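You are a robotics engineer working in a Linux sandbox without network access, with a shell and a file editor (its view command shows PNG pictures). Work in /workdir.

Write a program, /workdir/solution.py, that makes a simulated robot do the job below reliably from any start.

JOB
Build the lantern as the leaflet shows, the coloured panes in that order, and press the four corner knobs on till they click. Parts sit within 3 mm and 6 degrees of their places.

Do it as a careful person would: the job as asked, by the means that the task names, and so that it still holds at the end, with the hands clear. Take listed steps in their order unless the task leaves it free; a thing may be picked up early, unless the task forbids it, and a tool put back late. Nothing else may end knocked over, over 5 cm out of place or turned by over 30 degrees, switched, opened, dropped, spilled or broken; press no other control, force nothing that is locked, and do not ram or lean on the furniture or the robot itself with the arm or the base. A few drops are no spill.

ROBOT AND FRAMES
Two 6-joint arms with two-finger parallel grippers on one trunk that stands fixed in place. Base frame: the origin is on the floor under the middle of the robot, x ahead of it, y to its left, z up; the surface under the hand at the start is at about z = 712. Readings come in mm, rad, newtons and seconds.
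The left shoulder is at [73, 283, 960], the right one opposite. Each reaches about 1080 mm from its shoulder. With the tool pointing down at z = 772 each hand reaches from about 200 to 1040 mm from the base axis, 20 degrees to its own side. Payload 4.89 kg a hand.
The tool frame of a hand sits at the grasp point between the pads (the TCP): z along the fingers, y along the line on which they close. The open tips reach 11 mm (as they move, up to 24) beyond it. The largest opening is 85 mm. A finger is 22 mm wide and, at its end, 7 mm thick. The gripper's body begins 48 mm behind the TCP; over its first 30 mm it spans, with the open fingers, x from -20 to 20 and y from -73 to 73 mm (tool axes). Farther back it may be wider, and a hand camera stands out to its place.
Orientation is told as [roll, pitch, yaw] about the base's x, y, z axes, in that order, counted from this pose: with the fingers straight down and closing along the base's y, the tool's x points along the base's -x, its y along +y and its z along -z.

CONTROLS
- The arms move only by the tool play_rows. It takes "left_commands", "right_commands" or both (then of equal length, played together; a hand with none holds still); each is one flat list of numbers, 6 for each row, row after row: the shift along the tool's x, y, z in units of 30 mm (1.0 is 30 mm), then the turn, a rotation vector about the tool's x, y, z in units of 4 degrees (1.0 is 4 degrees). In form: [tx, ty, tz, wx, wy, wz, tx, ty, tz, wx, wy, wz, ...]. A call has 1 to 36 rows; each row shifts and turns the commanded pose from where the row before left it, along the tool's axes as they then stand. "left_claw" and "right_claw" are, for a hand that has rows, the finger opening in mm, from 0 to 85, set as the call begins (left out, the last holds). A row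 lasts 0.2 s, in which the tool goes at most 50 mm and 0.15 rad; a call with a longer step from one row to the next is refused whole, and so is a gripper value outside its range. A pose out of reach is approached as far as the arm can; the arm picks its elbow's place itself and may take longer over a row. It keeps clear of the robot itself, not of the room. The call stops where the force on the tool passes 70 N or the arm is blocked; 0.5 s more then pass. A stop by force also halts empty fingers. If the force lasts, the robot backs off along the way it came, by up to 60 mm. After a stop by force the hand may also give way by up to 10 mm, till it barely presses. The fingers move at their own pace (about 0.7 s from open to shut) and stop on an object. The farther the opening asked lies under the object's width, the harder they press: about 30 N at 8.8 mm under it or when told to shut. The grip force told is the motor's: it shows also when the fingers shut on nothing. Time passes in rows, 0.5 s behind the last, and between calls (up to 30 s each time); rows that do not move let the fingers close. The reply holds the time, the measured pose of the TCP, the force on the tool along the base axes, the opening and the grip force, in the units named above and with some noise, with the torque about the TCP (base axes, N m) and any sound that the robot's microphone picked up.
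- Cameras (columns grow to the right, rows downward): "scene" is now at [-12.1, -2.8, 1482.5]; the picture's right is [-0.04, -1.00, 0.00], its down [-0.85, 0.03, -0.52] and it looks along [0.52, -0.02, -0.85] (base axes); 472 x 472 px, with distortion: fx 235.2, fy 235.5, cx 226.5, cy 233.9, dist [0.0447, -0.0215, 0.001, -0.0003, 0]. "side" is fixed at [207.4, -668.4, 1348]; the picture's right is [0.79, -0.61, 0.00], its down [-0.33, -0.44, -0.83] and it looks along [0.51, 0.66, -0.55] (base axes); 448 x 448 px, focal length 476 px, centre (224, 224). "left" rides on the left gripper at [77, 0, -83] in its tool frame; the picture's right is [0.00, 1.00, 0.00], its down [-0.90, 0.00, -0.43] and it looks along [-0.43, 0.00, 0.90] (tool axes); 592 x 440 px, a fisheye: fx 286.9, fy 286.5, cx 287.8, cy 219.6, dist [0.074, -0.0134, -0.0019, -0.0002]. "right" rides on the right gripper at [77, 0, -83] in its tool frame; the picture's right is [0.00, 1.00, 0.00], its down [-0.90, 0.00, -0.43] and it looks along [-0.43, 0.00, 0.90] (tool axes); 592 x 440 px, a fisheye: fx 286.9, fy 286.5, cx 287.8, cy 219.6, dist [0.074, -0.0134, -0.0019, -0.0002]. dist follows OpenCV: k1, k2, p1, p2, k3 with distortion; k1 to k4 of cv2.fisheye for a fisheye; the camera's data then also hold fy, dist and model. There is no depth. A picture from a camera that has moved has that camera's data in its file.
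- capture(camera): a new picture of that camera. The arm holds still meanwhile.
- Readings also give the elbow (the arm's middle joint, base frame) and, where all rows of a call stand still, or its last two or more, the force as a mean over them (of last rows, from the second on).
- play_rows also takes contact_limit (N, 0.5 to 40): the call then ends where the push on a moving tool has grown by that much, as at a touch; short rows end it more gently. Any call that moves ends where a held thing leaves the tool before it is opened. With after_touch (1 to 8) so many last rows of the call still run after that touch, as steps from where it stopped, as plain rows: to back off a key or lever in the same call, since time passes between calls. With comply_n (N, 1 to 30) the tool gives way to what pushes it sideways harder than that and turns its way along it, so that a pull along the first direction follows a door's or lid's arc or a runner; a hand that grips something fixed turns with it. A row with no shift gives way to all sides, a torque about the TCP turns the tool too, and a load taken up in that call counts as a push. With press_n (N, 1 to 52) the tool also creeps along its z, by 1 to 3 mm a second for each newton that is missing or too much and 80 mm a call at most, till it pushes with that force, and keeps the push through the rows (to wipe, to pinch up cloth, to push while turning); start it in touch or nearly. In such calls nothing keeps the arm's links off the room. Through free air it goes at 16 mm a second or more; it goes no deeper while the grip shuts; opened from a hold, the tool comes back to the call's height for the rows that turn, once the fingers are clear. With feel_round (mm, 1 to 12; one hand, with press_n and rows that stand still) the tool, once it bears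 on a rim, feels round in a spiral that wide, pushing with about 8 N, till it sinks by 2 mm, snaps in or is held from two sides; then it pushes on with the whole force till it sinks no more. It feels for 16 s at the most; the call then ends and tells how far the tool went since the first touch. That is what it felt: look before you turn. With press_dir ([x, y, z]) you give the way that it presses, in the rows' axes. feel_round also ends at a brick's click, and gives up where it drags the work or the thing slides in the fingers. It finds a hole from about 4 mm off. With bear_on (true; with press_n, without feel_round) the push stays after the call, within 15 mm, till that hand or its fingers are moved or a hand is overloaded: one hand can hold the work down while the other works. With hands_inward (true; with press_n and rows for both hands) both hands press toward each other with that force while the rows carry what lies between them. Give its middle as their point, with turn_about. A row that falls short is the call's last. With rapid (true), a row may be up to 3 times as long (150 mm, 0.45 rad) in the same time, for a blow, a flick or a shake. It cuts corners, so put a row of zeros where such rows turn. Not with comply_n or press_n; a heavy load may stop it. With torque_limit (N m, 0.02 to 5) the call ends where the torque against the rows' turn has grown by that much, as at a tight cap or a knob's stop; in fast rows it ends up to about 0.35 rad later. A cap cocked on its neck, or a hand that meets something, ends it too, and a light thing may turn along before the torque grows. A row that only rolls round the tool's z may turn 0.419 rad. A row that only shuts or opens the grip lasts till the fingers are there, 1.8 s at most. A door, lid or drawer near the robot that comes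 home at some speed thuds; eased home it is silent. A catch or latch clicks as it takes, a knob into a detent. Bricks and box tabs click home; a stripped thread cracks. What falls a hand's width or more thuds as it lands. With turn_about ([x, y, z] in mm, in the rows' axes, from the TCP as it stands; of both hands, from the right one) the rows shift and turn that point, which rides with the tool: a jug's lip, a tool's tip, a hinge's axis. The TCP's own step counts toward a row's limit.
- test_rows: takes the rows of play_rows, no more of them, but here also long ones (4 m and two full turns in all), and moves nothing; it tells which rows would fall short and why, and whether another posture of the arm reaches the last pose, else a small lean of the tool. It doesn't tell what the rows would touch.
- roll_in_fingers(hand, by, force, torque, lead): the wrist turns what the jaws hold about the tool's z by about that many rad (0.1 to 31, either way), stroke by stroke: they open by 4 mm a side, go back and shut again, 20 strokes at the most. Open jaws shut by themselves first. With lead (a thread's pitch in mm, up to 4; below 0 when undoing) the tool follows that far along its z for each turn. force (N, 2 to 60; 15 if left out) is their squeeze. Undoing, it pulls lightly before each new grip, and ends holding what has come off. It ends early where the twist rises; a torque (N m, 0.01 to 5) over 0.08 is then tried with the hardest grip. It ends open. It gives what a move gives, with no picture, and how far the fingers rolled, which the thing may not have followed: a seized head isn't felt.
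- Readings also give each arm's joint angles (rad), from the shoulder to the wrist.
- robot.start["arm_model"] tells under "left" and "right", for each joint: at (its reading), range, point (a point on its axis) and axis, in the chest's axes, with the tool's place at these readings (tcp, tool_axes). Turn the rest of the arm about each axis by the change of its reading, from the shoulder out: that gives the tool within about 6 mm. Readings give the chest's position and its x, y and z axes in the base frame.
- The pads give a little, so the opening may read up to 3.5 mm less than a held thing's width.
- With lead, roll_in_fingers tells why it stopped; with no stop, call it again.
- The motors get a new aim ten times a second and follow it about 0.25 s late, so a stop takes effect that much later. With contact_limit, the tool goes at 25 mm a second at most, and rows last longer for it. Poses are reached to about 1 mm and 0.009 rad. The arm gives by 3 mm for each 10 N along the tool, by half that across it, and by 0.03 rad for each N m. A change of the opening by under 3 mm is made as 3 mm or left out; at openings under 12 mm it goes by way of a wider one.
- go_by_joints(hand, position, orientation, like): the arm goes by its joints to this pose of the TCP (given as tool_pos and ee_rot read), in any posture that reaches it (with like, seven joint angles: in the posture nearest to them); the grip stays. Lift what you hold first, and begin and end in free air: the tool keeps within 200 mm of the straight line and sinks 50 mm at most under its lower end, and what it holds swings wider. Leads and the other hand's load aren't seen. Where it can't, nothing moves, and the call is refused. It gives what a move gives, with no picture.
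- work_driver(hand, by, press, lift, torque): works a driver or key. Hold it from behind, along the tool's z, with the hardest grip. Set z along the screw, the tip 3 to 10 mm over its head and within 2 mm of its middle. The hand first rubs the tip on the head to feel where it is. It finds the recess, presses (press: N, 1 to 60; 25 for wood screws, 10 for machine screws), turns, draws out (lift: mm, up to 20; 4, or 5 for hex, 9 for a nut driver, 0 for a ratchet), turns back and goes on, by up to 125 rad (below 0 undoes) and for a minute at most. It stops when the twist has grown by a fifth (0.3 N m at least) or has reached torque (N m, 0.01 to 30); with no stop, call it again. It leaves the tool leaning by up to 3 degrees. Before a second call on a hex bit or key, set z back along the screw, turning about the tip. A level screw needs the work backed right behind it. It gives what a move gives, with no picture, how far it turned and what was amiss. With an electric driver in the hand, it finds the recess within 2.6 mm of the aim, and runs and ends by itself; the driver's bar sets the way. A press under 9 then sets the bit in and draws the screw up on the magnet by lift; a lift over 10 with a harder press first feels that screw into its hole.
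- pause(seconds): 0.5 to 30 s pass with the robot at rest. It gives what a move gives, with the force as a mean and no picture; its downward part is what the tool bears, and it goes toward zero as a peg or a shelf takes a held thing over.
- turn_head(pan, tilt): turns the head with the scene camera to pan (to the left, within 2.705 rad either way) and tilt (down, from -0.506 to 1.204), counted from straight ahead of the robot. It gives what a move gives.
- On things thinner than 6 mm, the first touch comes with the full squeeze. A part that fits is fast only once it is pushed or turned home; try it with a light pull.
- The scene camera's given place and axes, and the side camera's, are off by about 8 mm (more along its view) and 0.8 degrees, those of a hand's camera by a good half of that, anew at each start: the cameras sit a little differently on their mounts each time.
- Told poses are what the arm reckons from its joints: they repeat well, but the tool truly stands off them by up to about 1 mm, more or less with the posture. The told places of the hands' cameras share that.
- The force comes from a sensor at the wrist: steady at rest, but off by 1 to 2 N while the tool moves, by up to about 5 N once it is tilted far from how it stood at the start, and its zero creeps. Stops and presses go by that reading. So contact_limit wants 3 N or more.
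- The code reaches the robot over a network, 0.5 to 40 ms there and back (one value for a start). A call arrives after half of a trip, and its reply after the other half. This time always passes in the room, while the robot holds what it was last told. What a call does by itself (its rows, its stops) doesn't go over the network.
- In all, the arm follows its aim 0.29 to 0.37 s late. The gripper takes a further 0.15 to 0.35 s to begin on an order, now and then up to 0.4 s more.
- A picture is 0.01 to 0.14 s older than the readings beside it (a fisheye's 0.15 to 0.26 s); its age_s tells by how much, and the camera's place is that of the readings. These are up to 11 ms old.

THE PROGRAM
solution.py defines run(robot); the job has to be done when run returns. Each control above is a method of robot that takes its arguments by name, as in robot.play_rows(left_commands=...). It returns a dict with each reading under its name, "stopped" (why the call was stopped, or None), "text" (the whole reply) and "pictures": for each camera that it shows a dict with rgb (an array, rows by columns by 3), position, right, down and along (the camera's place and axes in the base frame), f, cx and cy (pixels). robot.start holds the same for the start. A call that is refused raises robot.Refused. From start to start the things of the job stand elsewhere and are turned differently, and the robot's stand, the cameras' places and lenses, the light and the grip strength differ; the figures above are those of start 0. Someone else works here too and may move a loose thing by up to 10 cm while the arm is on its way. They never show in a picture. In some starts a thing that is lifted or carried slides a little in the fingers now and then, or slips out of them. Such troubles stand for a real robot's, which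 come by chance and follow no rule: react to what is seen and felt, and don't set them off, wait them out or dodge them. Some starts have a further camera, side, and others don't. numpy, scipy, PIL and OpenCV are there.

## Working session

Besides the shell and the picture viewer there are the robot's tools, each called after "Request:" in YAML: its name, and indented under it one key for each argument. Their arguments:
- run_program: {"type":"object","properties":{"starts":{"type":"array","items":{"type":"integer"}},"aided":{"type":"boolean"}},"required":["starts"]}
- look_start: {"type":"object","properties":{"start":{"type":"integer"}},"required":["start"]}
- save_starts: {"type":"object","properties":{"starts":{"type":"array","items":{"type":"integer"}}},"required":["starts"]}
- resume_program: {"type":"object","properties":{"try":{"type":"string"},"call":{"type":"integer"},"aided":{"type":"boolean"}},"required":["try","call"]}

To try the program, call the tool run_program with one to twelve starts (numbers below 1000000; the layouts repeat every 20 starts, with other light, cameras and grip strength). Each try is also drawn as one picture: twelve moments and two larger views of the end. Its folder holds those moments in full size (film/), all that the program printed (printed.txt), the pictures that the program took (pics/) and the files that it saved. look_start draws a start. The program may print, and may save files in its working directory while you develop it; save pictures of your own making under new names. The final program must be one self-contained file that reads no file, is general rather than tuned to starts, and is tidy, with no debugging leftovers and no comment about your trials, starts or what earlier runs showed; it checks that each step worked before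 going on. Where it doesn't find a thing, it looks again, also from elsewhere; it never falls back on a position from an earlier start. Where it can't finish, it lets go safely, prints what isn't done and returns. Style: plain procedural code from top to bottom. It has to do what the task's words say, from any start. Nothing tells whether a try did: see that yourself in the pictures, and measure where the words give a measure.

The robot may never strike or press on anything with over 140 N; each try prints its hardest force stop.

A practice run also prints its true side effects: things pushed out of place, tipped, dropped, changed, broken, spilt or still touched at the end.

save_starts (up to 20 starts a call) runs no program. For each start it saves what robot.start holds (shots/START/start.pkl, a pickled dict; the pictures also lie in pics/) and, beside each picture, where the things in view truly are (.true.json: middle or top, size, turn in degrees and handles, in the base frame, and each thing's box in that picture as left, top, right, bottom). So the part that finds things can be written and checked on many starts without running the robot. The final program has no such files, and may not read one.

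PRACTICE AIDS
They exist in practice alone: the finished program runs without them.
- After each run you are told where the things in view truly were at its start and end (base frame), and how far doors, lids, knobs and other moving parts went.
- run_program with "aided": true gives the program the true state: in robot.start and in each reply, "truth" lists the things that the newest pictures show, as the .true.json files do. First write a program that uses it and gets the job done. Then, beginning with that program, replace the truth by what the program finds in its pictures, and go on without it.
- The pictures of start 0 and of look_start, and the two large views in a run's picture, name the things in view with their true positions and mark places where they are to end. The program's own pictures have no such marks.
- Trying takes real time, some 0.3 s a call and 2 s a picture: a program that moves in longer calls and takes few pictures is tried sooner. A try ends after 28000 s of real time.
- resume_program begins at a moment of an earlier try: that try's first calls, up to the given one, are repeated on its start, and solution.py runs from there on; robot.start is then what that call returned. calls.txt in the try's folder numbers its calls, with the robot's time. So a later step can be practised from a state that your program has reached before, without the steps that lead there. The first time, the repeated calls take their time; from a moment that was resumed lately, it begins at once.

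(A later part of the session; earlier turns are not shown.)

```bash
cd /workdir; cat src/40_motion.py src/50_find.py
```

```text
# ---------------------------------------------------------------- moving the arms

def tool_of(hand):
    """The measured pose of a hand."""
    roll, pitch, yaw = np.degrees(world.reply[hand + "_ee_rot"])
    return pose(world.reply[hand + "_tool_pos"], yaw, pitch, roll) @ TOOL_DOWN


def width_of(hand):
    return world.reply[hand + "_width"]


def force_on(hand):
    return np.array(world.reply.get(hand + "_mean force", world.reply[hand + "_ft_force"]), float)


def bearing(hand, point):
    """The direction from a hand's shoulder to a point."""
    x, y = np.asarray(point)[:2] - world.shoulder[hand][:2]
    return np.degrees(np.arctan2(y, x))


def wrist_joints(hand, tool):
    """Where the three joints of the wrist lie for a pose, from the hand to the forearm; None if they cannot turn so."""
    wrist = tool[:3, 3] - WRIST_TO_TOOL * tool[:3, 2]
    x, y, _ = wrist - world.shoulder[hand]
    side = 1 if hand == "left" else -1
    heading = np.arctan2(y, x) + side * np.arcsin(min(1, WRIST_OFFSET / np.hypot(x, y)))
    across = np.array([-np.sin(heading), np.cos(heading), 0])
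    link = unit(np.cross(tool[:3, 2], across))
    if -tool[:3, 0] @ link < np.cos(np.radians(WRIST_ROLL)) or abs(across @ tool[:3, 2]) > 0.8:
        return None
    return np.cumsum([wrist, -WRIST_LINK * link, side * WRIST_OFFSET * across], axis=0)


def stretch(hand, tool):
    """The distance that upper arm and forearm must span for a pose."""
    joints = wrist_joints(hand, tool)
    return np.inf if joints is None else float(np.linalg.norm(joints[-1] - world.shoulder[hand]))


def path(start, goal, step):
    """Poses along a straight line. The hand turns by way of straight ahead, never round the back."""
    swing = yaw_of(goal) - yaw_of(start)
    lean = step_between(start, pose(yaw=-swing) @ goal)[3:]
    way = goal[:3, 3] - start[:3, 3]
    count = max(1, int(np.ceil(max(np.linalg.norm(way) / step, (abs(np.radians(swing)) + np.linalg.norm(lean)) / 0.13))))
    poses = []
    for share in np.linspace(0, 1, count + 1):
        poses.append(pose(yaw=share * swing) @ start @ small_move(np.r_[0, 0, 0, share * lean]))
        poses[-1][:3, 3] = start[:3, 3] + share * way
    return poses


def move(hand, goal, step=40.0, claw=None, rest=0, **options):
    """Moves a hand in a straight line; tells whether it got there without being stopped."""
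    poses = path(world.aim[hand], goal, step)
    rows = [step_between(a, b) / ROW_UNITS for a, b in zip(poses, poses[1:])] + [np.zeros(6)] * rest
    if claw is not None:
        options[hand + "_claw"] = float(claw)
    for chunk in np.array_split(np.array(rows), -(-len(rows) // 36)):
        world.reply = world.robot.play_rows(**{hand + "_commands": chunk.ravel().tolist()}, **options)
        world.sounds += world.reply.get("heard", "") + " "
        if world.reply["stopped"]:
            break
    tool = tool_of(hand)
    miss = step_between(goal, tool)
    turned_short = np.linalg.norm(miss[3:]) > np.radians(1.5)
    arrived = not world.reply["stopped"] and np.linalg.norm(miss[:3]) < 4 and not turned_short
    world.aim[hand] = (tool if turned_short else goal).copy()
    astray = np.abs(tool[:3, 3] - goal[:3, 3]) > 1.0
    world.aim[hand][:3, 3] = np.where(astray, tool[:3, 3], goal[:3, 3])
    return arrived


def go(hand, goal, step=40.0, **options):
    """Moves through free air, and makes up for what a fast move falls short."""
    arrived = move(hand, goal, step, **options) or (not world.reply["stopped"] and move(hand, goal, 10, rest=2))
    if not arrived: note('MISS', hand, D(goal, tool_of(hand)), world.reply['stopped'])
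    if world.reply["stopped"] and "left the tool" not in world.reply["stopped"]:
        world.bumps += 1
        if world.bumps > 2:
            raise Unfinished("an arm keeps meeting something unseen")
    return arrived


def set_claw(hand, opening, rest=3):
    move(hand, world.aim[hand], claw=opening, rest=rest)
    return width_of(hand)


# ---------------------------------------------------------------- finding the parts

# Ranges of log(red / green), log(blue / green) and log(green), all relative to the purple board.
TINTS = {
    "board": ((-0.09, 0.08), (-0.13, 0.12), (-0.8, 0.7)),
    "base": ((0.15, 0.32), (-0.66, -0.33), (-0.6, 0.35)),
    "frame": ((0.12, 0.32), (-0.64, -0.30), (-0.6, 0.35)),
    "post": ((0.05, 0.28), (-0.85, -0.56), (-0.9, 1.0)),
    "knob": ((-0.08, 0.32), (-1.6, -0.74), (-0.9, 1.5)),
    "light": ((-0.22, -0.03), (-0.40, -0.14), (0.45, 2.0)),
    "roof": ((0.29, 0.70), (-1.3, -0.52), (-0.8, 1.5)),
    "red pane": ((0.62, 3.0), (-0.7, 0.3), (-1.8, 1.0)),
    "green pane": ((-3.0, -0.4), (-1.3, -0.45), (-0.8, 1.5)),
    "blue pane": ((-3.0, -0.2), (0.14, 2.0), (-1.2, 1.2)),
    "yellow pane": ((-0.05, 0.26), (-3.0, -1.05), (-0.2, 1.5)),
}

# foot: its origin's height above the board; heights and share: where and how surely its colour shows from above;
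# size: its length; core: points inside it that have its colour.
Looks = namedtuple("Looks", "foot heights share size core")
LOOKS = {
    "base": Looks(16, (16,), 0.6, 130, block((-36, -26, 26, 36), (-36, -18, 0, 18, 36), (0,))),
    "frame": Looks(8, (17,), 0.5, 120, square(36, 9) + square(54, 9) + circle(40, 9, count=12)),
    "post": Looks(12, (22, 34, 50, 80), 0.8, 18, block((-5, 5), (-5, 5), (15, 30, 45, 60, 75, 88))),
    "pane": Looks(0, (25, 75), 0.6, 85, block((-34, 34), (0,), (30, 55, 80)) + block(range(-39, 40, 6), (0,), (90,))),
    "roof": Looks(6, (14, 20), 0.5, 66, circle(26, 7, count=12) + circle(18, 14, count=12)),
    "light": Looks(0, (10, 17), 0.5, 38, circle(13, 17, count=12) + circle(10, 12, count=6)),
    "knob": Looks(0, (6, 12), 0.4, 17, circle(5, 11, count=8) + circle(3, 14, count=4)),
}

# How a part that was dropped may come to rest: tipped by these angles, and in how fine steps to try its heading.
TIPPED = {"post": ((90, 78, 102, 55, 35, 18), 6), "pane": ((90, 76, 62, 48, 34, 17), 6), "frame": ((0, 10, 20, 35, 50), 6),
          "knob": ((86, 107, 151, 175), 12), "light": ((90, 135), 12), "roof": ((112, 95), 6)}
KIT = {"base": 1, "frame": 1, "blue pane": 1, "green pane": 1, "yellow pane": 1, "red pane": 1,
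       "post": 4, "roof": 1, "light": 1, "knob": 4}
CELL = 2.0


def parts_named(name):
    return [part for part in world.parts if part.name == name]


def the(name):
    return parts_named(name)[0]


def is_missing(name):
    return len(parts_named(name)) < KIT[name]


def built_parts():
    return [part for part in world.parts if part.built]


def hues_of(view):
    """The picture's colours, measured as in TINTS."""
    if view.hues is None:
        logs = np.log(cv2.GaussianBlur(view.image, (0, 0), 0.9) + 4)
        red, green, blue = logs.transpose(2, 0, 1)
        purple = ((red + blue) / 2 - green > 0.1) & (np.abs(blue - red - 0.06) < 0.2) & (green > 3.5)
        if purple.sum() > 3000:
            world.board_colour[view.hand] = np.median(logs[purple], axis=0)
        red, green, blue = (logs - world.board_colour.get(view.hand, np.log([94, 82, 100]))).transpose(2, 0, 1)
        view.hues = np.dstack([red - green, blue - green, green]).astype(np.float32)
    return view.hues


def tint(view, name):
    """A mask of the pixels that have a part's colour."""
    if name not in view.tints:
        low, high = np.array(TINTS[name]).T
        view.tints[name] = np.all((hues_of(view) > low) & (hues_of(view) < high), axis=2).astype(np.float32)
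    return view.tints[name]


def tint_shares(views, part, moves, others=()):
    """How much of what should be seen of a part has its colour, after each of some moves in its own frame."""
    total, count = np.zeros(len(moves)), 0
    for view in views:
        place, core = place_in(view, part), np.array(LOOKS[part.kind].core, float)
        core = core[in_sight(view, carry(place, core), None, [other for other in others if other is not part])]
        if len(core):
            total += sample(tint(view, part.name), project(view, carry_each(place @ np.array(moves), core))).sum(axis=1)
            count += len(core)
    return total / max(count, 6)


def tint_share(views, part, others=()):
    return tint_shares(views, part, [np.eye(4)], others)[0]


def evidence(views, part):
    """How surely the pictures show a part at its pose, from edges and colour; about 0.3 and up is there."""
    return match(views, part, world.parts) * min(1.0, tint_share(views, part, world.parts) / 0.45)


def unobstructed(view):
    """A mask of the pixels that show neither the fingers nor a known part that might hide another."""
    mask = np.ones(view.rgb.shape[:2], np.float32)
    obstacles = [carry(view.tool, piece.corners) for piece in view.fingers]
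    obstacles += [carry(part.pose, piece.corners) for part in world.parts if not part.hand and part.kind not in ("base", "rails")
                  for piece in SHAPES[part.kind].solids]
    for corners in obstacles:
        cv2.fillConvexPoly(mask, cv2.convexHull(project(view, corners).astype(np.int32)), 0)
    return mask


def patches(views, name, heights, area, share=0.6):
    """Rectangles round the places above which the pictures show a colour, the largest first.

    The area to search and each rectangle are a pose with the half sizes along its x and y.
    """
    place, half = area
    cells = np.stack(np.meshgrid(*(np.arange(-h, h, CELL) for h in half), [0.0], indexing="ij"), -1)[:, :, 0]
    grid = carry(at_height(place, BOARD_Z), cells)
    hits, seen = 0.0, 0.0
    for view in views:
        mask, free = tint(view, name), unobstructed(view)
        for height in heights:
            spots = grid + (0, 0, height)
            pixels = project(view, spots)
            weight = sample(free, pixels) * in_picture(view, pixels) * unit(eye(view)[:3, 3] - spots)[..., 2] ** 3
            hits, seen = hits + weight * sample(mask, pixels), seen + weight
    blobs = (cv2.blur(hits / (seen + 0.01 * len(heights)), (3, 3)) > share).astype(np.uint8)
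    blobs = cv2.morphologyEx(blobs, cv2.MORPH_CLOSE, np.ones((3, 3), np.uint8))
    contours = cv2.findContours(blobs, cv2.RETR_EXTERNAL, cv2.CHAIN_APPROX_SIMPLE)[0]
    found = []
    for contour in sorted(contours, key=cv2.contourArea, reverse=True):
        corners = cv2.boxPoints(cv2.minAreaRect(contour))[:, ::-1] * CELL - half
        short, long = sorted((corners[1] - corners[0], corners[2] - corners[1]), key=np.linalg.norm)
        middle = place @ pose((*corners.mean(axis=0), 0), np.degrees(np.arctan2(long[1], long[0])))
        found.append((at_height(middle, BOARD_Z), (np.linalg.norm([long, short], axis=1) + CELL) / 2))
    return found


def turn_to_grooves(views, post):
    """Turns a post's pose by quarter turns until its grooves lie on the dark stripes; tells whether that is beyond doubt."""
    faces, stripes = turns_of(post.pose, range(0, 360, 90)), np.zeros(4)
    for (index, face), view in itertools.product(enumerate(faces), views):
        spots = carry(face, block((-9.1,), (-5.5, 0, 5.5), range(8, 90, 6)))
        seen = in_sight(view, spots, post, world.parts).reshape(3, -1).all(axis=0)
        x, y, _ = carry(inverse(face), eye(view)[:3, 3])
        if seen.sum() > 3 and -9 - x > 0.5 * abs(y):
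            left, middle, right = np.log(sample(view.image, project(view, spots)[None]).sum(axis=2) + 12).reshape(3, -1)
            stripes[index] += np.clip(np.median((np.minimum(left, right) - middle)[seen]) - 0.13, -0.13, 0.2)
    scores = stripes + np.roll(stripes, -1)
    post.pose = faces[int(np.argmax(scores))]
    note('grooves', np.round(stripes, 2))
    return np.ptp(np.sort(scores)[-2:]) > 0.1


def inside_board(points):
    """How far points lie inside the board's outline."""
    return np.min(BOARD - np.abs(carry(inverse(world.board), points)[..., :2]), axis=-1)


def ground_at(points):
    """The height of the table, the board or the lantern's base under some points."""
    on_base = sum(np.abs(carry(inverse(base.pose), points)[..., :2]).max(axis=-1) < 65 for base in parts_named("base"))
    return np.where(inside_board(points) > 0, BOARD_Z, TABLE_Z) + BASE_HEIGHT * on_base


def ground_under(part):
    """The height that an upright part stands at; None where it may lean on the board's edge."""
    on, off = {"light": (6, -24), "roof": (8, -45)}.get(part.kind, (0, -3))
    inside = inside_board(part.pose[:3, 3])
    if off < inside <= on:
        return BOARD_Z if on == 0 else None
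    return float(ground_at(part.pose[:3, 3]))


def gap_under(kind, place):
    """How far a part at a pose is above the ground."""
    points = carry(place, part_points(kind))
    return float(np.min(points[:, 2] - ground_at(points)))


def rested(kind, spot, attitude):
    """The pose of a part that rests in some attitude with its middle over a spot."""
    place = pose(spot - carry(attitude, middle_of(kind))) @ attitude
    return shifted(place, z=-gap_under(kind, place))


def laid(kind, spot, heading, tipped, sideways=False):
    """The pose of a part that is tipped towards a heading."""
    return rested(kind, spot, pose(yaw=heading, pitch=tipped) @ pose(yaw=90 if kind == "pane" else 0) @ pose(pitch=90 * sideways))


def fallen_poses(kind, spot):
    angles, step = TIPPED[kind]
    return [laid(kind, spot, heading, angle, sideways) for sideways in {False, kind == "pane"}
            for angle in angles for heading in range(0, 360, step)]


def standing_poses(kind, spot):
    headings = {"post": range(0, 90, 10), "pane": range(0, 180, 6), "roof": range(0, 90, 6)}.get(kind, (0,))
    return [laid(kind, spot, heading, 0, sideways) for sideways in {False, kind == "pane"} for heading in headings]


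def similar_poses(part):
    """The attitudes that a part may have where only its place and heading are well known."""
    if part.kind == "pane" and tilt_of(part.pose) < 6:
        return [upright(part.pose) @ pose(roll=lean) for lean in (-2, -1, 0, 1, 2)]
    return turns_of(part.pose, range(0, 90, 6) if part.kind == "roof" else (0,))


def coloured_poses(views, name, starts, reach):
    """Poses that lie well on the pixels of a part's colour: shifted start poses, and others bred from the best of these."""
    kind, random = name.split()[-1], np.random.default_rng(0)
    middle = pose(middle_of(kind))
    points = random.choice(SHAPES[kind].points, 50)
    points += 0.08 * (middle_of(kind) - points)
    maps = [cv2.GaussianBlur(np.where(unobstructed(view) > 0, tint(view, name), np.float32(0.5)), (0, 0), 2) for view in views]

    def best_of(places, count):
        spots = carry_each(places, points)
        scores = sum(sample(image, project(view, spots)).mean(axis=1) for view, image in zip(views, maps))
        return places[np.argsort(-scores)[:count]]

    moves = shifts(spread_of(reach, reach / 6), spread_of(reach, reach / 6), (0, 8, 16))
    best = bred = best_of(np.vstack([best_of(moves @ start, 1) for start in starts]), 80)
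    for scale in (1.2, 1, 0.8, 0.6, 0.4, 0.3):
        changes = np.array([small_move(scale * random.normal(size=6) * (5, 5, 5, 0.15, 0.15, 0.15)) for _ in range(100)])
        trials = (bred @ middle)[:, None] @ changes @ inverse(middle)
        bred = best_of(np.vstack([best_of(np.vstack([family, [parent]]), 2) for parent, family in zip(bred, trials)]), 60)
    return [*best, *bred[:40]]


def refine(views, part):
    """Fits a part that is about at its pose, and rests it on the ground where it should; returns the evidence."""
    if has_fallen(part):
        for spans, slack in (((5, 4, 3, 2), 2), ((3, 2, 2), 0.4)):
            if part.kind in ("knob", "light"):
                part.pose = part.pose @ pose(yaw=np.degrees(np.arctan2(-part.pose[2, 1], -part.pose[2, 0])))
            points = carry(part.pose, part_points(part.kind))
            pivot = inverse(part.pose) @ pose(points[points[:, 2].argmin()] if slack < 1 else points.mean(axis=0))
            gap = gap_under(part.kind, part.pose)
            grounded = slack < 1 and gap < 3
            tilt = 0.3 if part.kind == "knob" else 8
            spread = (5, 5, slack if grounded else 2, tilt, tilt, 8)
            fit(views, [loose([part], spread, shifted(part.pose, z=-gap * grounded), pivot)], world.parts, spans)
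        return evidence(views, part)
    tilt = {"light": 12, "roof": 8, "frame": 4, "knob": 3, "pane": 2}.get(part.kind, 1)
    fit(views, [loose([part], (5, 5, 2, tilt, tilt, 5))], world.parts)
    level = at_height(upright(part.pose), (ground_under(part) or 0) + LOOKS[part.kind].foot)
    if part.kind not in ("base", "frame") and tilt_of(part.pose) < 8 and abs(level[2, 3] - part.pose[2, 3]) < 7.5:
        tilt = {"roof": 4, "pane": 2}.get(part.kind, 0.5)
        fit(views, [loose([part], (5, 5, 0.3, tilt, tilt, 5), level)], world.parts, spans=(3, 2, 2))
    return evidence(views, part)


def home_in(views, part, starts, reach, lifts=(0,)):
    """Finds a part that lies within some reach of one of some poses; returns the evidence."""
    step = max(1.5, reach / 9)
    moves = shifts(spread_of(reach, step), spread_of(reach, step), lifts)
    guesses, results = [], []
    for start in starts:
        guesses.append((best_pose(views, part, [start], inverse(start) @ moves @ start, world.parts, 0.3), part.pose))
    for _, part.pose in sorted(guesses, key=lambda guess: -guess[0])[:3 + len(starts) // 20]:
        results.append((refine(views, part), part.pose))
    score, part.pose = max(results, key=lambda result: result[0])
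    return score


def home_in_on_knob(views, knob, reach):
    """Finds which way up a knob lies. Its shine misleads, so each picture counts once more with only its hues."""
    spot = centre_of(knob)[:3, 3]
    hues = [SimpleNamespace(**{**vars(view), "image": 80 * hues_of(view)[..., [1, 1, 1]], "flow": None}) for view in views]
    return home_in(views + hues, knob, fallen_poses("knob", spot) + standing_poses("knob", spot), reach)


def is_taken(part):
    """Whether a part's middle lies in, right beside or under a known one."""
    middle = carry(part.pose, np.mean(LOOKS[part.kind].core, axis=0))
    return any(hidden(middle[None], middle + (0, 0, 300), SHAPES[other.kind].solids, other.pose, 0 if has_fallen(part) else 3)[0]
               for other in world.parts if other.kind not in ("base", "rails") and not other.hand)


def free_holders(kind):
    return [holder for holder in parts_named(HOLDERS[kind]) if all(part.holder is not holder for part in world.parts)]


def holder_of(part):
    """The stand, rack, rails or stops that an upright part rests in; None if all of them are known to be elsewhere."""
    holders = parts_named(HOLDERS[part.kind])
    holder = next((holder for holder in holders if apart(holder.pose, part.pose) < 8 and tilt_of(part.pose) < 8), None)
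    if holder is None and len(holders) < sum(count for name, count in KIT.items() if name.endswith(part.kind)):
        yaw = yaw_of(the("base").pose if part.kind == "frame" else part.pose)
        holder = new_part(HOLDERS[part.kind], at_height(pose(part.pose[:3, 3], yaw), BOARD_Z + LOOKS[part.kind].foot))
        world.parts.append(holder)
    return holder


def adopt(found, least):
    """Adds the best supported of some parts to the known ones, as long as the kit has more of them."""
    for score, part in sorted(found, key=lambda item: -item[0]):
        if score > least and not is_taken(part) and is_missing(part.name):
            if part.kind in HOLDERS and not has_fallen(part):
                part.holder = holder_of(part)
                if part.holder is None and part.kind != "frame" and score < 0.46:
                    continue
            note('found', part.name, round(score, 2), P(part.pose))
            world.parts.append(part)


def candidates(views, name, area):
    """Parts of a name that seem to stand upright in an area, each with its evidence."""
    kind = name.split()[-1]
    foot, heights, share, size, core = LOOKS[kind]
    found = []
    for place, half in [patch for patch in patches(views, name, heights, area, share) if 0.3 < 2 * patch[1][0] / size < 3.2][:12]:
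        yaw = yaw_of(place) if kind == "pane" else wrap(yaw_of(place if kind in ("base", "frame") else area[0]), 90)
        part = new_part(name, pose(place[:3, 3] + (0, 0, foot), yaw))
        near = [view for view in views if in_sight(view, carry(part.pose, core)).mean() > 0.4]
        near = sorted(near, key=lambda view: np.linalg.norm(eye(view)[:3, 3] - part.pose[:3, 3]))[:3]
        if near:
            reach, lifts = min(8 + abs(half[0] - size / 2), 26), (0,) if kind in HOLDERS else (-6, -3, 0)
            found.append((home_in(near, part, similar_poses(part), reach, lifts), part))
    return found


def stray_patches(views, name, area):
    """Patches of a part's colour that no known part explains and that are about as large as it."""
    kind, chosen = name.split()[-1], []
    length = np.ptp(part_points(kind), axis=0).max()
    for height in (10, 45) if kind in ("post", "pane") else (10,):
        found = [(shifted(place, z=height), half) for place, half in patches(views, name, (height,), area, 0.5)
                 if 0.15 < 2 * half[0] / length < 2 and 2 * half[1] > 5]
        chosen += sorted(found, key=lambda patch: inside_board(patch[0][:3, 3]) < 0)[:3 if height == 10 else 2]
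    return sorted(chosen, key=lambda patch: inside_board(patch[0][:3, 3]) < 0)


def twisted_poses(part):
    """A part's pose turned about its middle: round the vertical, and round its own axis, end for end or in its plane."""
    middle, level = pose(middle_of(part.kind)), centre_of(part)
    poses = [place @ inverse(level) @ part.pose for place in turns_of(level, spread_of(45, 3))]
    if part.kind == "pane":
        return poses + [part.pose @ middle @ pose(pitch=turn) @ inverse(middle) for turn in spread_of(90, 4)]
    if part.kind == "post":
        poses += turns_of(part.pose @ middle @ pose(roll=180) @ inverse(middle), range(0, 360, 10))
    return poses + turns_of(part.pose, range(0, 360, 10) if part.kind in ("post", "frame", "roof") else ())


def find_close(views, name, area):
    """Finds a missing part in any attitude, from close pictures of a small area."""
    kind, found = name.split()[-1], []
    for holder in free_holders(kind) if kind in HOLDERS else ():
        if apart(holder.pose, area[0]) < 100:
            part = new_part(name, holder.pose)
            found.append((home_in(views, part, similar_poses(part), 4.5), part))
    for place, half in stray_patches(views, name, area):
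        part = new_part(name, pose(place[:3, 3]))
        reach = 12 + abs(half[0] - np.ptp(part_points(kind), axis=0).max() / 2)
        if kind == "knob":
            home_in_on_knob(views, part, reach)
            found.append((home_in_on_knob(views, part, 3), part))
        else:
            starts = fallen_poses(kind, place[:3, 3]) + standing_poses(kind, place[:3, 3])
            home_in(views, part, coloured_poses(views, name, starts, reach), 4.5, (-4, 0, 4))
            home_in(views, part, twisted_poses(part), 13)
            found.append((home_in(views, part, twisted_poses(part), 3, (-3, 0, 3)), part))
        note('  stray', name, P(place)[:2], half, found[-1][0], P(part.pose), tilt_of(part.pose))
        if found[-1][0] > 0.6 and not is_taken(part):
            break
    for _, part in found:
        part.studied = kind == "knob"
    adopt(found, 0.38)
```

```bash
cd /workdir; cat src/55_plan.py src/60_survey.py
```

```text
# ---------------------------------------------------------------- choosing hand, grasp and way

# centres: points to put between the pads; depths: how far the tips may reach below them; aside: how far from the pads'
# middle they may lie; the part's width, and the jaws' opening round it and on it; turns about the part's z, pitches
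# about the closing line and swings about the vertical that it may be taken at.
Grip = namedtuple("Grip", "centres depths aside width opening shut turns pitches swings", defaults=[(0,)])
HALVES, QUARTERS, ALL_ROUND, SLANTS = (0, 180), range(0, 360, 90), range(0, 360, 15), range(-50, 51, 5)
PANE_RIM = [(x, 0, z) for x, _, z in block((0, -30, 30), (0,), (78, 12, 45)) if x or z != 45]
GRIPS = {
    "post": [Grip([(0, 0, 76)], (20,), 0, 18.0, 38, 0, QUARTERS, (0, 10, -10, 20, -20))],
    "pane": [Grip([(0, 0, 72)], (18,), 0, 3.0, 24, 0, HALVES, (0, 10, -10))],
    "frame": [Grip([(0, 44, 4.5)], (10, 3.5), 0, 32.0, 54, 0, QUARTERS, (0,))],
    "light": [Grip([(0, 0, 12)], (6,), 6, 38.0, 54, 36, ALL_ROUND, (0, 12, -12, 24, -24))],
    "knob": [Grip([(0, 0, 10.5)], (8.5, 6), 6, 19.0, 32, 0, ALL_ROUND, (0, 12, -12, 24, -24, 34, -34))],
    "roof": [Grip([(0, 0, 43)], (18.5,), 0, 20.0, 44, 0, ALL_ROUND, (0,))],
}
FALLEN_GRIPS = {
    "post": [Grip(block((0,), (0,), (76, 60, 44, 28, 12)), (8, 6.5), 6, 18.0, 30, 0, QUARTERS, SLANTS)],
    "pane": [Grip(PANE_RIM, (18, 8), 0, 3.0, 20, 0, HALVES, SLANTS),
             Grip(block((0,), (0,), (68, 22, 56, 34)), (8, 0), 8, 85.0, 85, 76, (90, 270), SLANTS)],
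    "light": [Grip([(0, 0, 10)], (12, 6), 3, 38.0, 50, 36, HALVES, SLANTS)],
    "knob": [Grip([(0, 0, 10.5)], (8, 6.5), 6, 19.0, 30, 0, HALVES, SLANTS),
             Grip([(0, 0, 10)], (8, 6.5), 6, 20.0, 29, 0, HALVES, (0, 20, -20), (90, 25, -25, 50, -50, 70, -70))],
    "roof": [Grip([(0, 0, 42)], (8, 6.5), 6, 20.0, 40, 0, range(0, 360, 45), SLANTS)],
}
WRIST_BULK = np.array(circle(55, -30, count=10) + circle(25, -58, count=5))
MAP_CORNER, MAP_CELLS = np.array([200.0, -850.0]), (500, 850)
TRAVEL_FLOOR = TABLE_Z + 75     # nothing travels level lower than this


@lru_cache(maxsize=None)
def hand_points(*widths):
    """Points all over the hand at some openings, in the tool frame."""
    housing = [turned_solid([(41, -88), (41, -230)]), block((20, 99), (-17, 17), (-78, -122)),
               block((-58, -20), (-19, 19), (-78, -122)), block((-20, 20), (-40, 40), (-47, -60))]
    pieces = housing + [piece for width in widths for piece in gripper_solids(width)]
    return np.array([point for piece in pieces for point in surface_points(piece)])


def height_maps(without=None):
    """The heights of all that stands on the table, widened by a small and by a comfortable margin."""
    things = [carry(world.board, square(1, 0) * np.r_[BOARD, 0])]
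    things += [carry(part.pose, piece.corners) for part in world.parts if part is not without and not part.hand
               for piece in SHAPES[part.kind].solids]
    heights = np.full(MAP_CELLS, TABLE_Z, np.float32)
    for corners in sorted(things, key=lambda corners: corners[:, 2].max()):
        hull = cv2.convexHull(np.round((corners[:, :2] - MAP_CORNER)[:, ::-1] / CELL * 16).astype(np.int32))
        cv2.fillConvexPoly(heights, hull, float(corners[:, 2].max()), shift=4)
    cells = np.dstack([*np.indices(MAP_CELLS) * CELL + MAP_CORNER[:, None, None], np.zeros(MAP_CELLS)])
    behind, aside, _ = carry(inverse(upright(the("base").pose)), cells).transpose(2, 0, 1)
    leaflet = np.where((behind > 100) & (np.abs(aside) < 214), np.minimum(TABLE_Z + 12 + 1.75 * (behind - 100), 990), 0)
    backing = np.where((behind > 125) & (np.abs(aside) < 240), np.minimum(TABLE_Z + 10 + 1.7 * (behind - 125), 990), 0)
    wall = np.where(behind > 270, 1400, 0)
    heights = np.maximum.reduce([heights, leaflet, backing, wall]).astype(np.float32)
    return [cv2.dilate(heights, cv2.getStructuringElement(cv2.MORPH_ELLIPSE, (size, size))) for size in (3, 9)]


def headroom(heights, points):
    cells = np.clip(np.round((points[:, :2] - MAP_CORNER) / CELL).astype(int), 0, np.array(MAP_CELLS) - 1)
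    return float(np.min(points[:, 2] - heights[cells[:, 0], cells[:, 1]]))


def clearance(hand, tool, points, heights):
    """How far a hand and its wrist are above all that is under them."""
    joints, room = wrist_joints(hand, tool), headroom(heights, carry(tool, points))
    return room if joints is None else min(room, headroom(heights, (joints[:, None] + WRIST_BULK).reshape(-1, 3)) - 10)


def raised(tool, distance):
    """A pose drawn back upwards, square to the line on which the fingers close."""
    return shifted(tool, *distance * unit((0, 0, 1) - tool[2, 1] * tool[:3, 1]))


def effort(hand, tool, points, maps, rise, most=np.inf):
    """How awkward a pose is for a hand that comes to it from above; infinite if it cannot be taken or exceeds a bound."""
    tilt = np.degrees(np.arccos(max(-1, min(1, -tool[2, 2]))))
    cost = 0.2 * tilt + 0.01 * max(0, tilt - 35) ** 2 + 10 * abs(tool[2, 1])
    if cost > most or tilt > 66 or abs(yaw_of(tool)) > 150:
        return np.inf
    reach = stretch(hand, tool)
    cost += 0.15 * max(0, reach - 750) + 0.015 * abs(yaw_of(tool) - bearing(hand, tool[:3, 3]))
    if cost > most or reach > MAX_STRETCH or stretch(hand, shifted(tool, z=rise)) > MAX_STRETCH + 8:
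        return np.inf
    if any(clearance(hand, raised(tool, up), points, maps[0]) < 0.3 for up in ((0, 30, 65) if abs(tool[2, 1]) > 0.15 else (0,))):
        return np.inf
    return cost + 4 * (clearance(hand, tool, points, maps[1]) < 0.3)


def grips_of(part):
    return (FALLEN_GRIPS if has_fallen(part) else GRIPS)[part.kind]


def grasps_of(part, grip):
    """Each way to take a part with a grip: its drawback, and the pad centre and the tool as poses in the part's frame."""
    for turn, (rank, point), swing, pitch, depth in itertools.product(
            grip.turns, enumerate(grip.centres), grip.swings, grip.pitches, grip.depths):
        up = (part.pose @ pose(yaw=turn))[2]
        tipped = np.degrees(np.arctan2(up[0], up[2])) if has_fallen(part) else 0
        centre = pose(yaw=turn) @ pose(point, pitch=tipped) @ pose(yaw=swing, pitch=pitch) @ TOOL_DOWN
        aside = np.clip(pitch / 5, -grip.aside, grip.aside)
        beyond = min(depth, (depth - (11 - abs(aside)) * np.sin(np.radians(abs(pitch)))) / np.cos(np.radians(pitch)))
        tool = centre @ pose((aside, 0, beyond - fingertip(grip.width)))
        x, _, z = carry(inverse(tool), part_points(part.kind)).T
        clear_of_palm = np.all(z > np.where(np.abs(x) < 26, -44, -70))
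        if clear_of_palm and abs(up[1]) < (0.85 if grip.width < grip.opening else 0.3):
            yield grip.depths[0] - depth + rank, centre, tool


def resting(part):
    """A part's pose between the fingers, which right it where it only leans a little."""
    return upright(part.pose) if tilt_of(part.pose) < 4.5 else part.pose


def pickups(part):
    """The ways in which a hand can take a part where it lies: the easiest first, but ever more mixed after setbacks."""
    maps, place, ways, whims = height_maps(part), resting(part), [], np.random.default_rng(world.setbacks)
    for rank, grip in enumerate(grips_of(part)):
        points = hand_points(grip.width, grip.opening)
        for (drawback, centre, tool), hand in itertools.product(grasps_of(part, grip), HANDS):
            cost = 12 * rank + drawback + effort(hand, place @ tool, points, maps, 130) + whims.uniform(0, 2 * world.setbacks)
            if cost < np.inf:
                ways.append(SimpleNamespace(cost=cost, hand=hand, grip=grip, centre=centre, tool=tool))
    return sorted(ways, key=lambda way: way.cost)


def plan(part, goals, ways=None):
    """The easiest hand, grasp and goal for bringing a part to one of some goals, or None."""
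    maps, best, least = height_maps(part), None, np.inf
    rise = 50 if has_fallen(part) or part.kind in ("knob", "roof") else 135
    for way in pickups(part) if ways is None else ways:
        points = hand_points(way.grip.width, way.grip.opening)
        for index, goal in enumerate(goals if way.cost < least else ()):
            total = way.cost + effort(way.hand, goal @ way.tool, points, maps, rise, least - way.cost)
            if total < least:
                best, least = SimpleNamespace(**vars(way), goal=index), total
    return best


def held_by(hand):
    return next((part for part in world.parts if part.hand == hand), None)


def travel(hand, goal, claw=None):
    """Goes straight up as far as need be, across above everything in the way, and straight down to a pose."""
    start, load = world.aim[hand], held_by(hand)
    points = hand_points(round(width_of(hand)), round(width_of(hand) if claw is None else claw))
    if load:
        points = np.vstack([points, carry(load.pose, part_points(load.kind))])
    heights = np.maximum(height_maps()[1] + 12, TRAVEL_FLOOR)
    level = start[2, 3] - min(clearance(hand, tool, points, heights) for tool in path(start, at_height(goal, start[2, 3]), 8))
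    if level > start[2, 3] + 1 and not go(hand, at_height(start, level), 25):
        return False
    if level < goal[2, 3] + 1:
        return go(hand, goal, claw=claw, rest=1)
    return go(hand, at_height(goal, level), claw=claw) and go(hand, goal, 25, rest=1)


def park(hand):
    """Takes a hand out to its side; tells whether it is there."""
    place = pose((450, 500 if hand == "left" else -500, 1000)) @ TOOL_DOWN
    return any(apart(world.aim[hand], place) < 10 or travel(hand, place) for _ in range(2))


def call_up(hand):
    """Makes room for a hand."""
    if not park("right" if hand == "left" else "left"):
        raise Unfinished("one arm cannot get out of the other's way")


def viewpoint(hand, target, yaw, height, lean=0.0, towards=0.0, ahead=20.0):
    """A tool pose at a height from which the camera sees a target, `ahead` degrees off the fingers' line."""
    tool = pose(yaw=towards, pitch=-lean) @ pose(yaw=yaw - towards) @ TOOL_DOWN
    camera = carry(tool, world.mount[hand][:3, 3])
    ray = tool[:3, :3] @ (-np.sin(np.radians(ahead)), 0, np.cos(np.radians(ahead)))
    tool[:3, 3] = target - camera + ray * (height + camera[2] - target[2]) / ray[2]
    return tool


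def look_at(hand, target, yaw, height, lean=0.0, towards=None, ahead=20.0, claw=85):
    """A picture of a target, from as much higher and with as much more lean as room and reach need; None if it cannot."""
    towards = bearing(hand, target) if towards is None else towards
    heights = height_maps()[1]
    for lift, more in itertools.product((0, 30, 60), (0, 8, 16, 24, 32)):
        tool = viewpoint(hand, target, yaw, height + lift, lean + more, towards, ahead)
        if stretch(hand, tool) < MAX_STRETCH and abs(yaw) < 150 and clearance(hand, tool, hand_points(claw), heights) > 10:
            call_up(hand)
            return look(hand) if travel(hand, tool, claw) else None
    return None


# ---------------------------------------------------------------- getting to know the table

OVERVIEWS = ((20, 1000, 0), (-30, 975, 55), (110, 975, 0), (40, 975, -45))


def begin(robot):
    world.robot, world.reply, world.parts, world.sounds = robot, robot.start, [], ""
    world.bumps, world.setbacks, world.random = 0, 0, np.random.default_rng(0)
    world.aim, world.shoulder, world.told_mount, world.mount, world.board_colour = {}, {}, {}, {}, {}
    for hand in HANDS:
        world.aim[hand] = tool_of(hand)
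        world.shoulder[hand] = np.add(robot.start["chest position"], robot.start["arm_model"][hand]["point"][0])
        world.told_mount[hand] = inverse(tool_of(hand)) @ camera_pose(robot.start["pictures"][hand])
        world.mount[hand] = world.told_mount[hand]


def find_board(views):
    """Finds the board that the kit is laid out on; tells whether the pictures show it."""
    found = patches(views, "board", (0,), (pose((650, 0, 0)), np.array([400, 750])))
    if not found or found[0][1][0] < 250 or found[0][1][1] < 80:
        return False
    world.board = pose(found[0][0][:3, 3], wrap(yaw_of(found[0][0]) + 90, 180))
    return True


def find_base(views):
    """Looks for the base in each picture by itself, since the cameras do not yet agree. Unlike the frame, it has no window."""
    adopt([(score * tint_share([view], part), part) for view in views for score, part in candidates([view], "base", work_area())], 0.5)


def measure_board(views):
    board = new_part("board", world.board)
    best_pose(views, board, [board.pose], shifts(spread_of(12, 2), spread_of(12, 2)))
    fit(views, [loose([board], (5, 5, 0.1, 0.01, 0.01, 1))], spans=(4, 3, 2, 2))
    note('board', P(world.board), P(board.pose), match(views, board))
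    world.board = board.pose


def work_area():
    """The board and a wide margin round it, short of the leaflet behind."""
    return world.board @ pose((-60, 0, 0)), BOARD + (100, 160)


def overview(back=20.0, height=1000.0, swing=0.0):
    """Pictures of the whole board from high up, two by each hand."""
    views = []
    for hand, aside in (("left", 150), ("right", -260), ("left", 350), ("right", -50)):
        place = pose(world.board[:3, 3] + (-back, aside, 0), swing if hand == "left" else -swing) @ TOOL_DOWN
        if go(hand, at_height(place, height), claw=85, rest=1):
            views.append(look(hand))
    return views


def calibrate(hand, far_views):
    """Finds how the camera really sits on the hand, from pictures of the base at different attitudes."""
    base = the("base")
    ahead = bearing(hand, base.pose[:3, 3])
    stances = ((0, 0, ahead), (ahead + 70, 12, ahead), (ahead, 22, ahead + 60), (ahead, 22, ahead - 60), (ahead - 70, 12, ahead))
    views = [look_at(hand, base.pose[:3, 3], yaw, 875, lean, towards, 22) for yaw, lean, towards in stances]
    views, seen = [view for view in views if view], []
    for view in views:
        guess = new_part("base", base.pose)
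        best_pose([view], guess, [base.pose], shifts(spread_of(20, 2), spread_of(20, 2), spread_of(16, 4)))
        fit([view], [loose([guess], (10, 10, 10, 2, 2, 3))])
        if match([view], guess) > 0.5:
            seen.append((view, inverse(eye(view)) @ guess.pose))
    if len(seen) < 3:
        raise Unfinished(f"the {hand} camera could not be calibrated on the base")

    def disagreement(steps):
        place, mount = base.pose @ small_move(steps[:6]), world.told_mount[hand] @ small_move(steps[6:])
        gaps = [step_between(place, view.tool @ mount @ relative) * (1, 1, 1, 60, 60, 60) for view, relative in seen]
        return np.concatenate([*gaps, 0.3 * steps[6:] / MOUNT_SPREAD])

    steps = least_squares(disagreement, np.zeros(12), loss="soft_l1").x
    base.pose, world.mount[hand] = base.pose @ small_move(steps[:6]), world.told_mount[hand] @ small_move(steps[6:])
    views = [view for view, _ in seen] + [view for view in far_views if view.hand == hand]
    level = at_height(upright(base.pose), BOARD_Z + BASE_HEIGHT)
    groups = [loose([base], (5, 5, 1, 0.2, 0.2, 2), level), loose([new_part("pads", np.eye(4), hand)], [1e-3] * 6)]
    fit(views, groups, spans=(5, 5, 4, 3, 2, 2), mount_too=True)
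    note('calibrated', hand, len(seen), D(world.told_mount[hand], world.mount[hand]), P(base.pose))
    return views[:1]


def survey():
    """Finds the board, calibrates both cameras on the base and finds the parts."""
    views = [make_view(hand, world.robot.start["pictures"][hand]) for hand in HANDS]
    for x in (None, 550, 700):
        for hand, y in (("left", 200), ("right", -300)) if x else ():
            move(hand, pose((x, y, 1050)) @ TOOL_DOWN, rest=1)
            views.append(look(hand))
        if find_board(views):
            break
    else:
        raise Unfinished("the board is not in sight")
    for stance in OVERVIEWS:
        views += overview(*stance)
        find_board(views)
        find_base(views)
        if parts_named("base"):
            break
    else:
        raise Unfinished("the lantern's base is not in sight")
    the("base").built = True
    for hand in HANDS[::-1]:
        views += calibrate(hand, views)
    find_board(views)
    measure_board(views)
    stops = the("base").holder
    stops.pose = the("base").pose
    for name in KIT:
        add_missing(name, views)
    for name in KIT:
        search(name)


def add_missing(name, views):
    if is_missing(name):
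        adopt(candidates(views, name, (world.board, BOARD - 8) if name == "post" else work_area()), 0.27)


def nearest_hand(point):
    return min(HANDS, key=lambda hand: np.linalg.norm(point - world.shoulder[hand]))


def forget(part):
    world.parts = [other for other in world.parts if other is not part]


def inspect(name, place, again=True):
    """Looks closely, from three sides, at a place where a part may lie in any attitude."""
    spot = at_height(place, np.clip(place[2, 3], BOARD_Z + 10, BOARD_Z + 30))[:3, 3]
    hand, known = nearest_hand(spot), len(parts_named(name))
    height = 870 if name.split()[-1] in HOLDERS else 845
    yaws = bearing(hand, spot) + world.random.uniform(-20, 20) + np.array([70, 0, -70])
    views = [view for yaw in yaws if (view := look_at(hand, spot, yaw, height, 8, yaw, 24))]
    for i, view in enumerate(views): keep(f'{name}_i{i}', view)
    if len(views) > 1:
        find_close(views, name, (pose(spot, yaw_of(world.board)), np.array([130, 130])))
    for part in parts_named(name)[known:]:
        if again and has_fallen(part) and apart(centre_of(part), place) > 55:
            forget(part)
            inspect(name, centre_of(part), False)


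def search(name):
    """Looks over the table, from ever different places, until all parts of a name are known."""
    for stance in OVERVIEWS:
        if is_missing(name):
            for hand in HANDS:
                call_up(hand)
            views = overview(*stance)
            for i, view in enumerate(views): keep(f'{name}_o{i}', view)
            for other in KIT:
                add_missing(other, views)
            for place, _ in stray_patches(views, name, work_area())[:4]:
                if is_missing(name):
                    inspect(name, place)


def look_again(part):
    """Forgets a part that is no longer where it was known to be, and looks for it, first round that place."""
    forget(part)
    inspect(part.name, centre_of(part))
    search(part.name)
```

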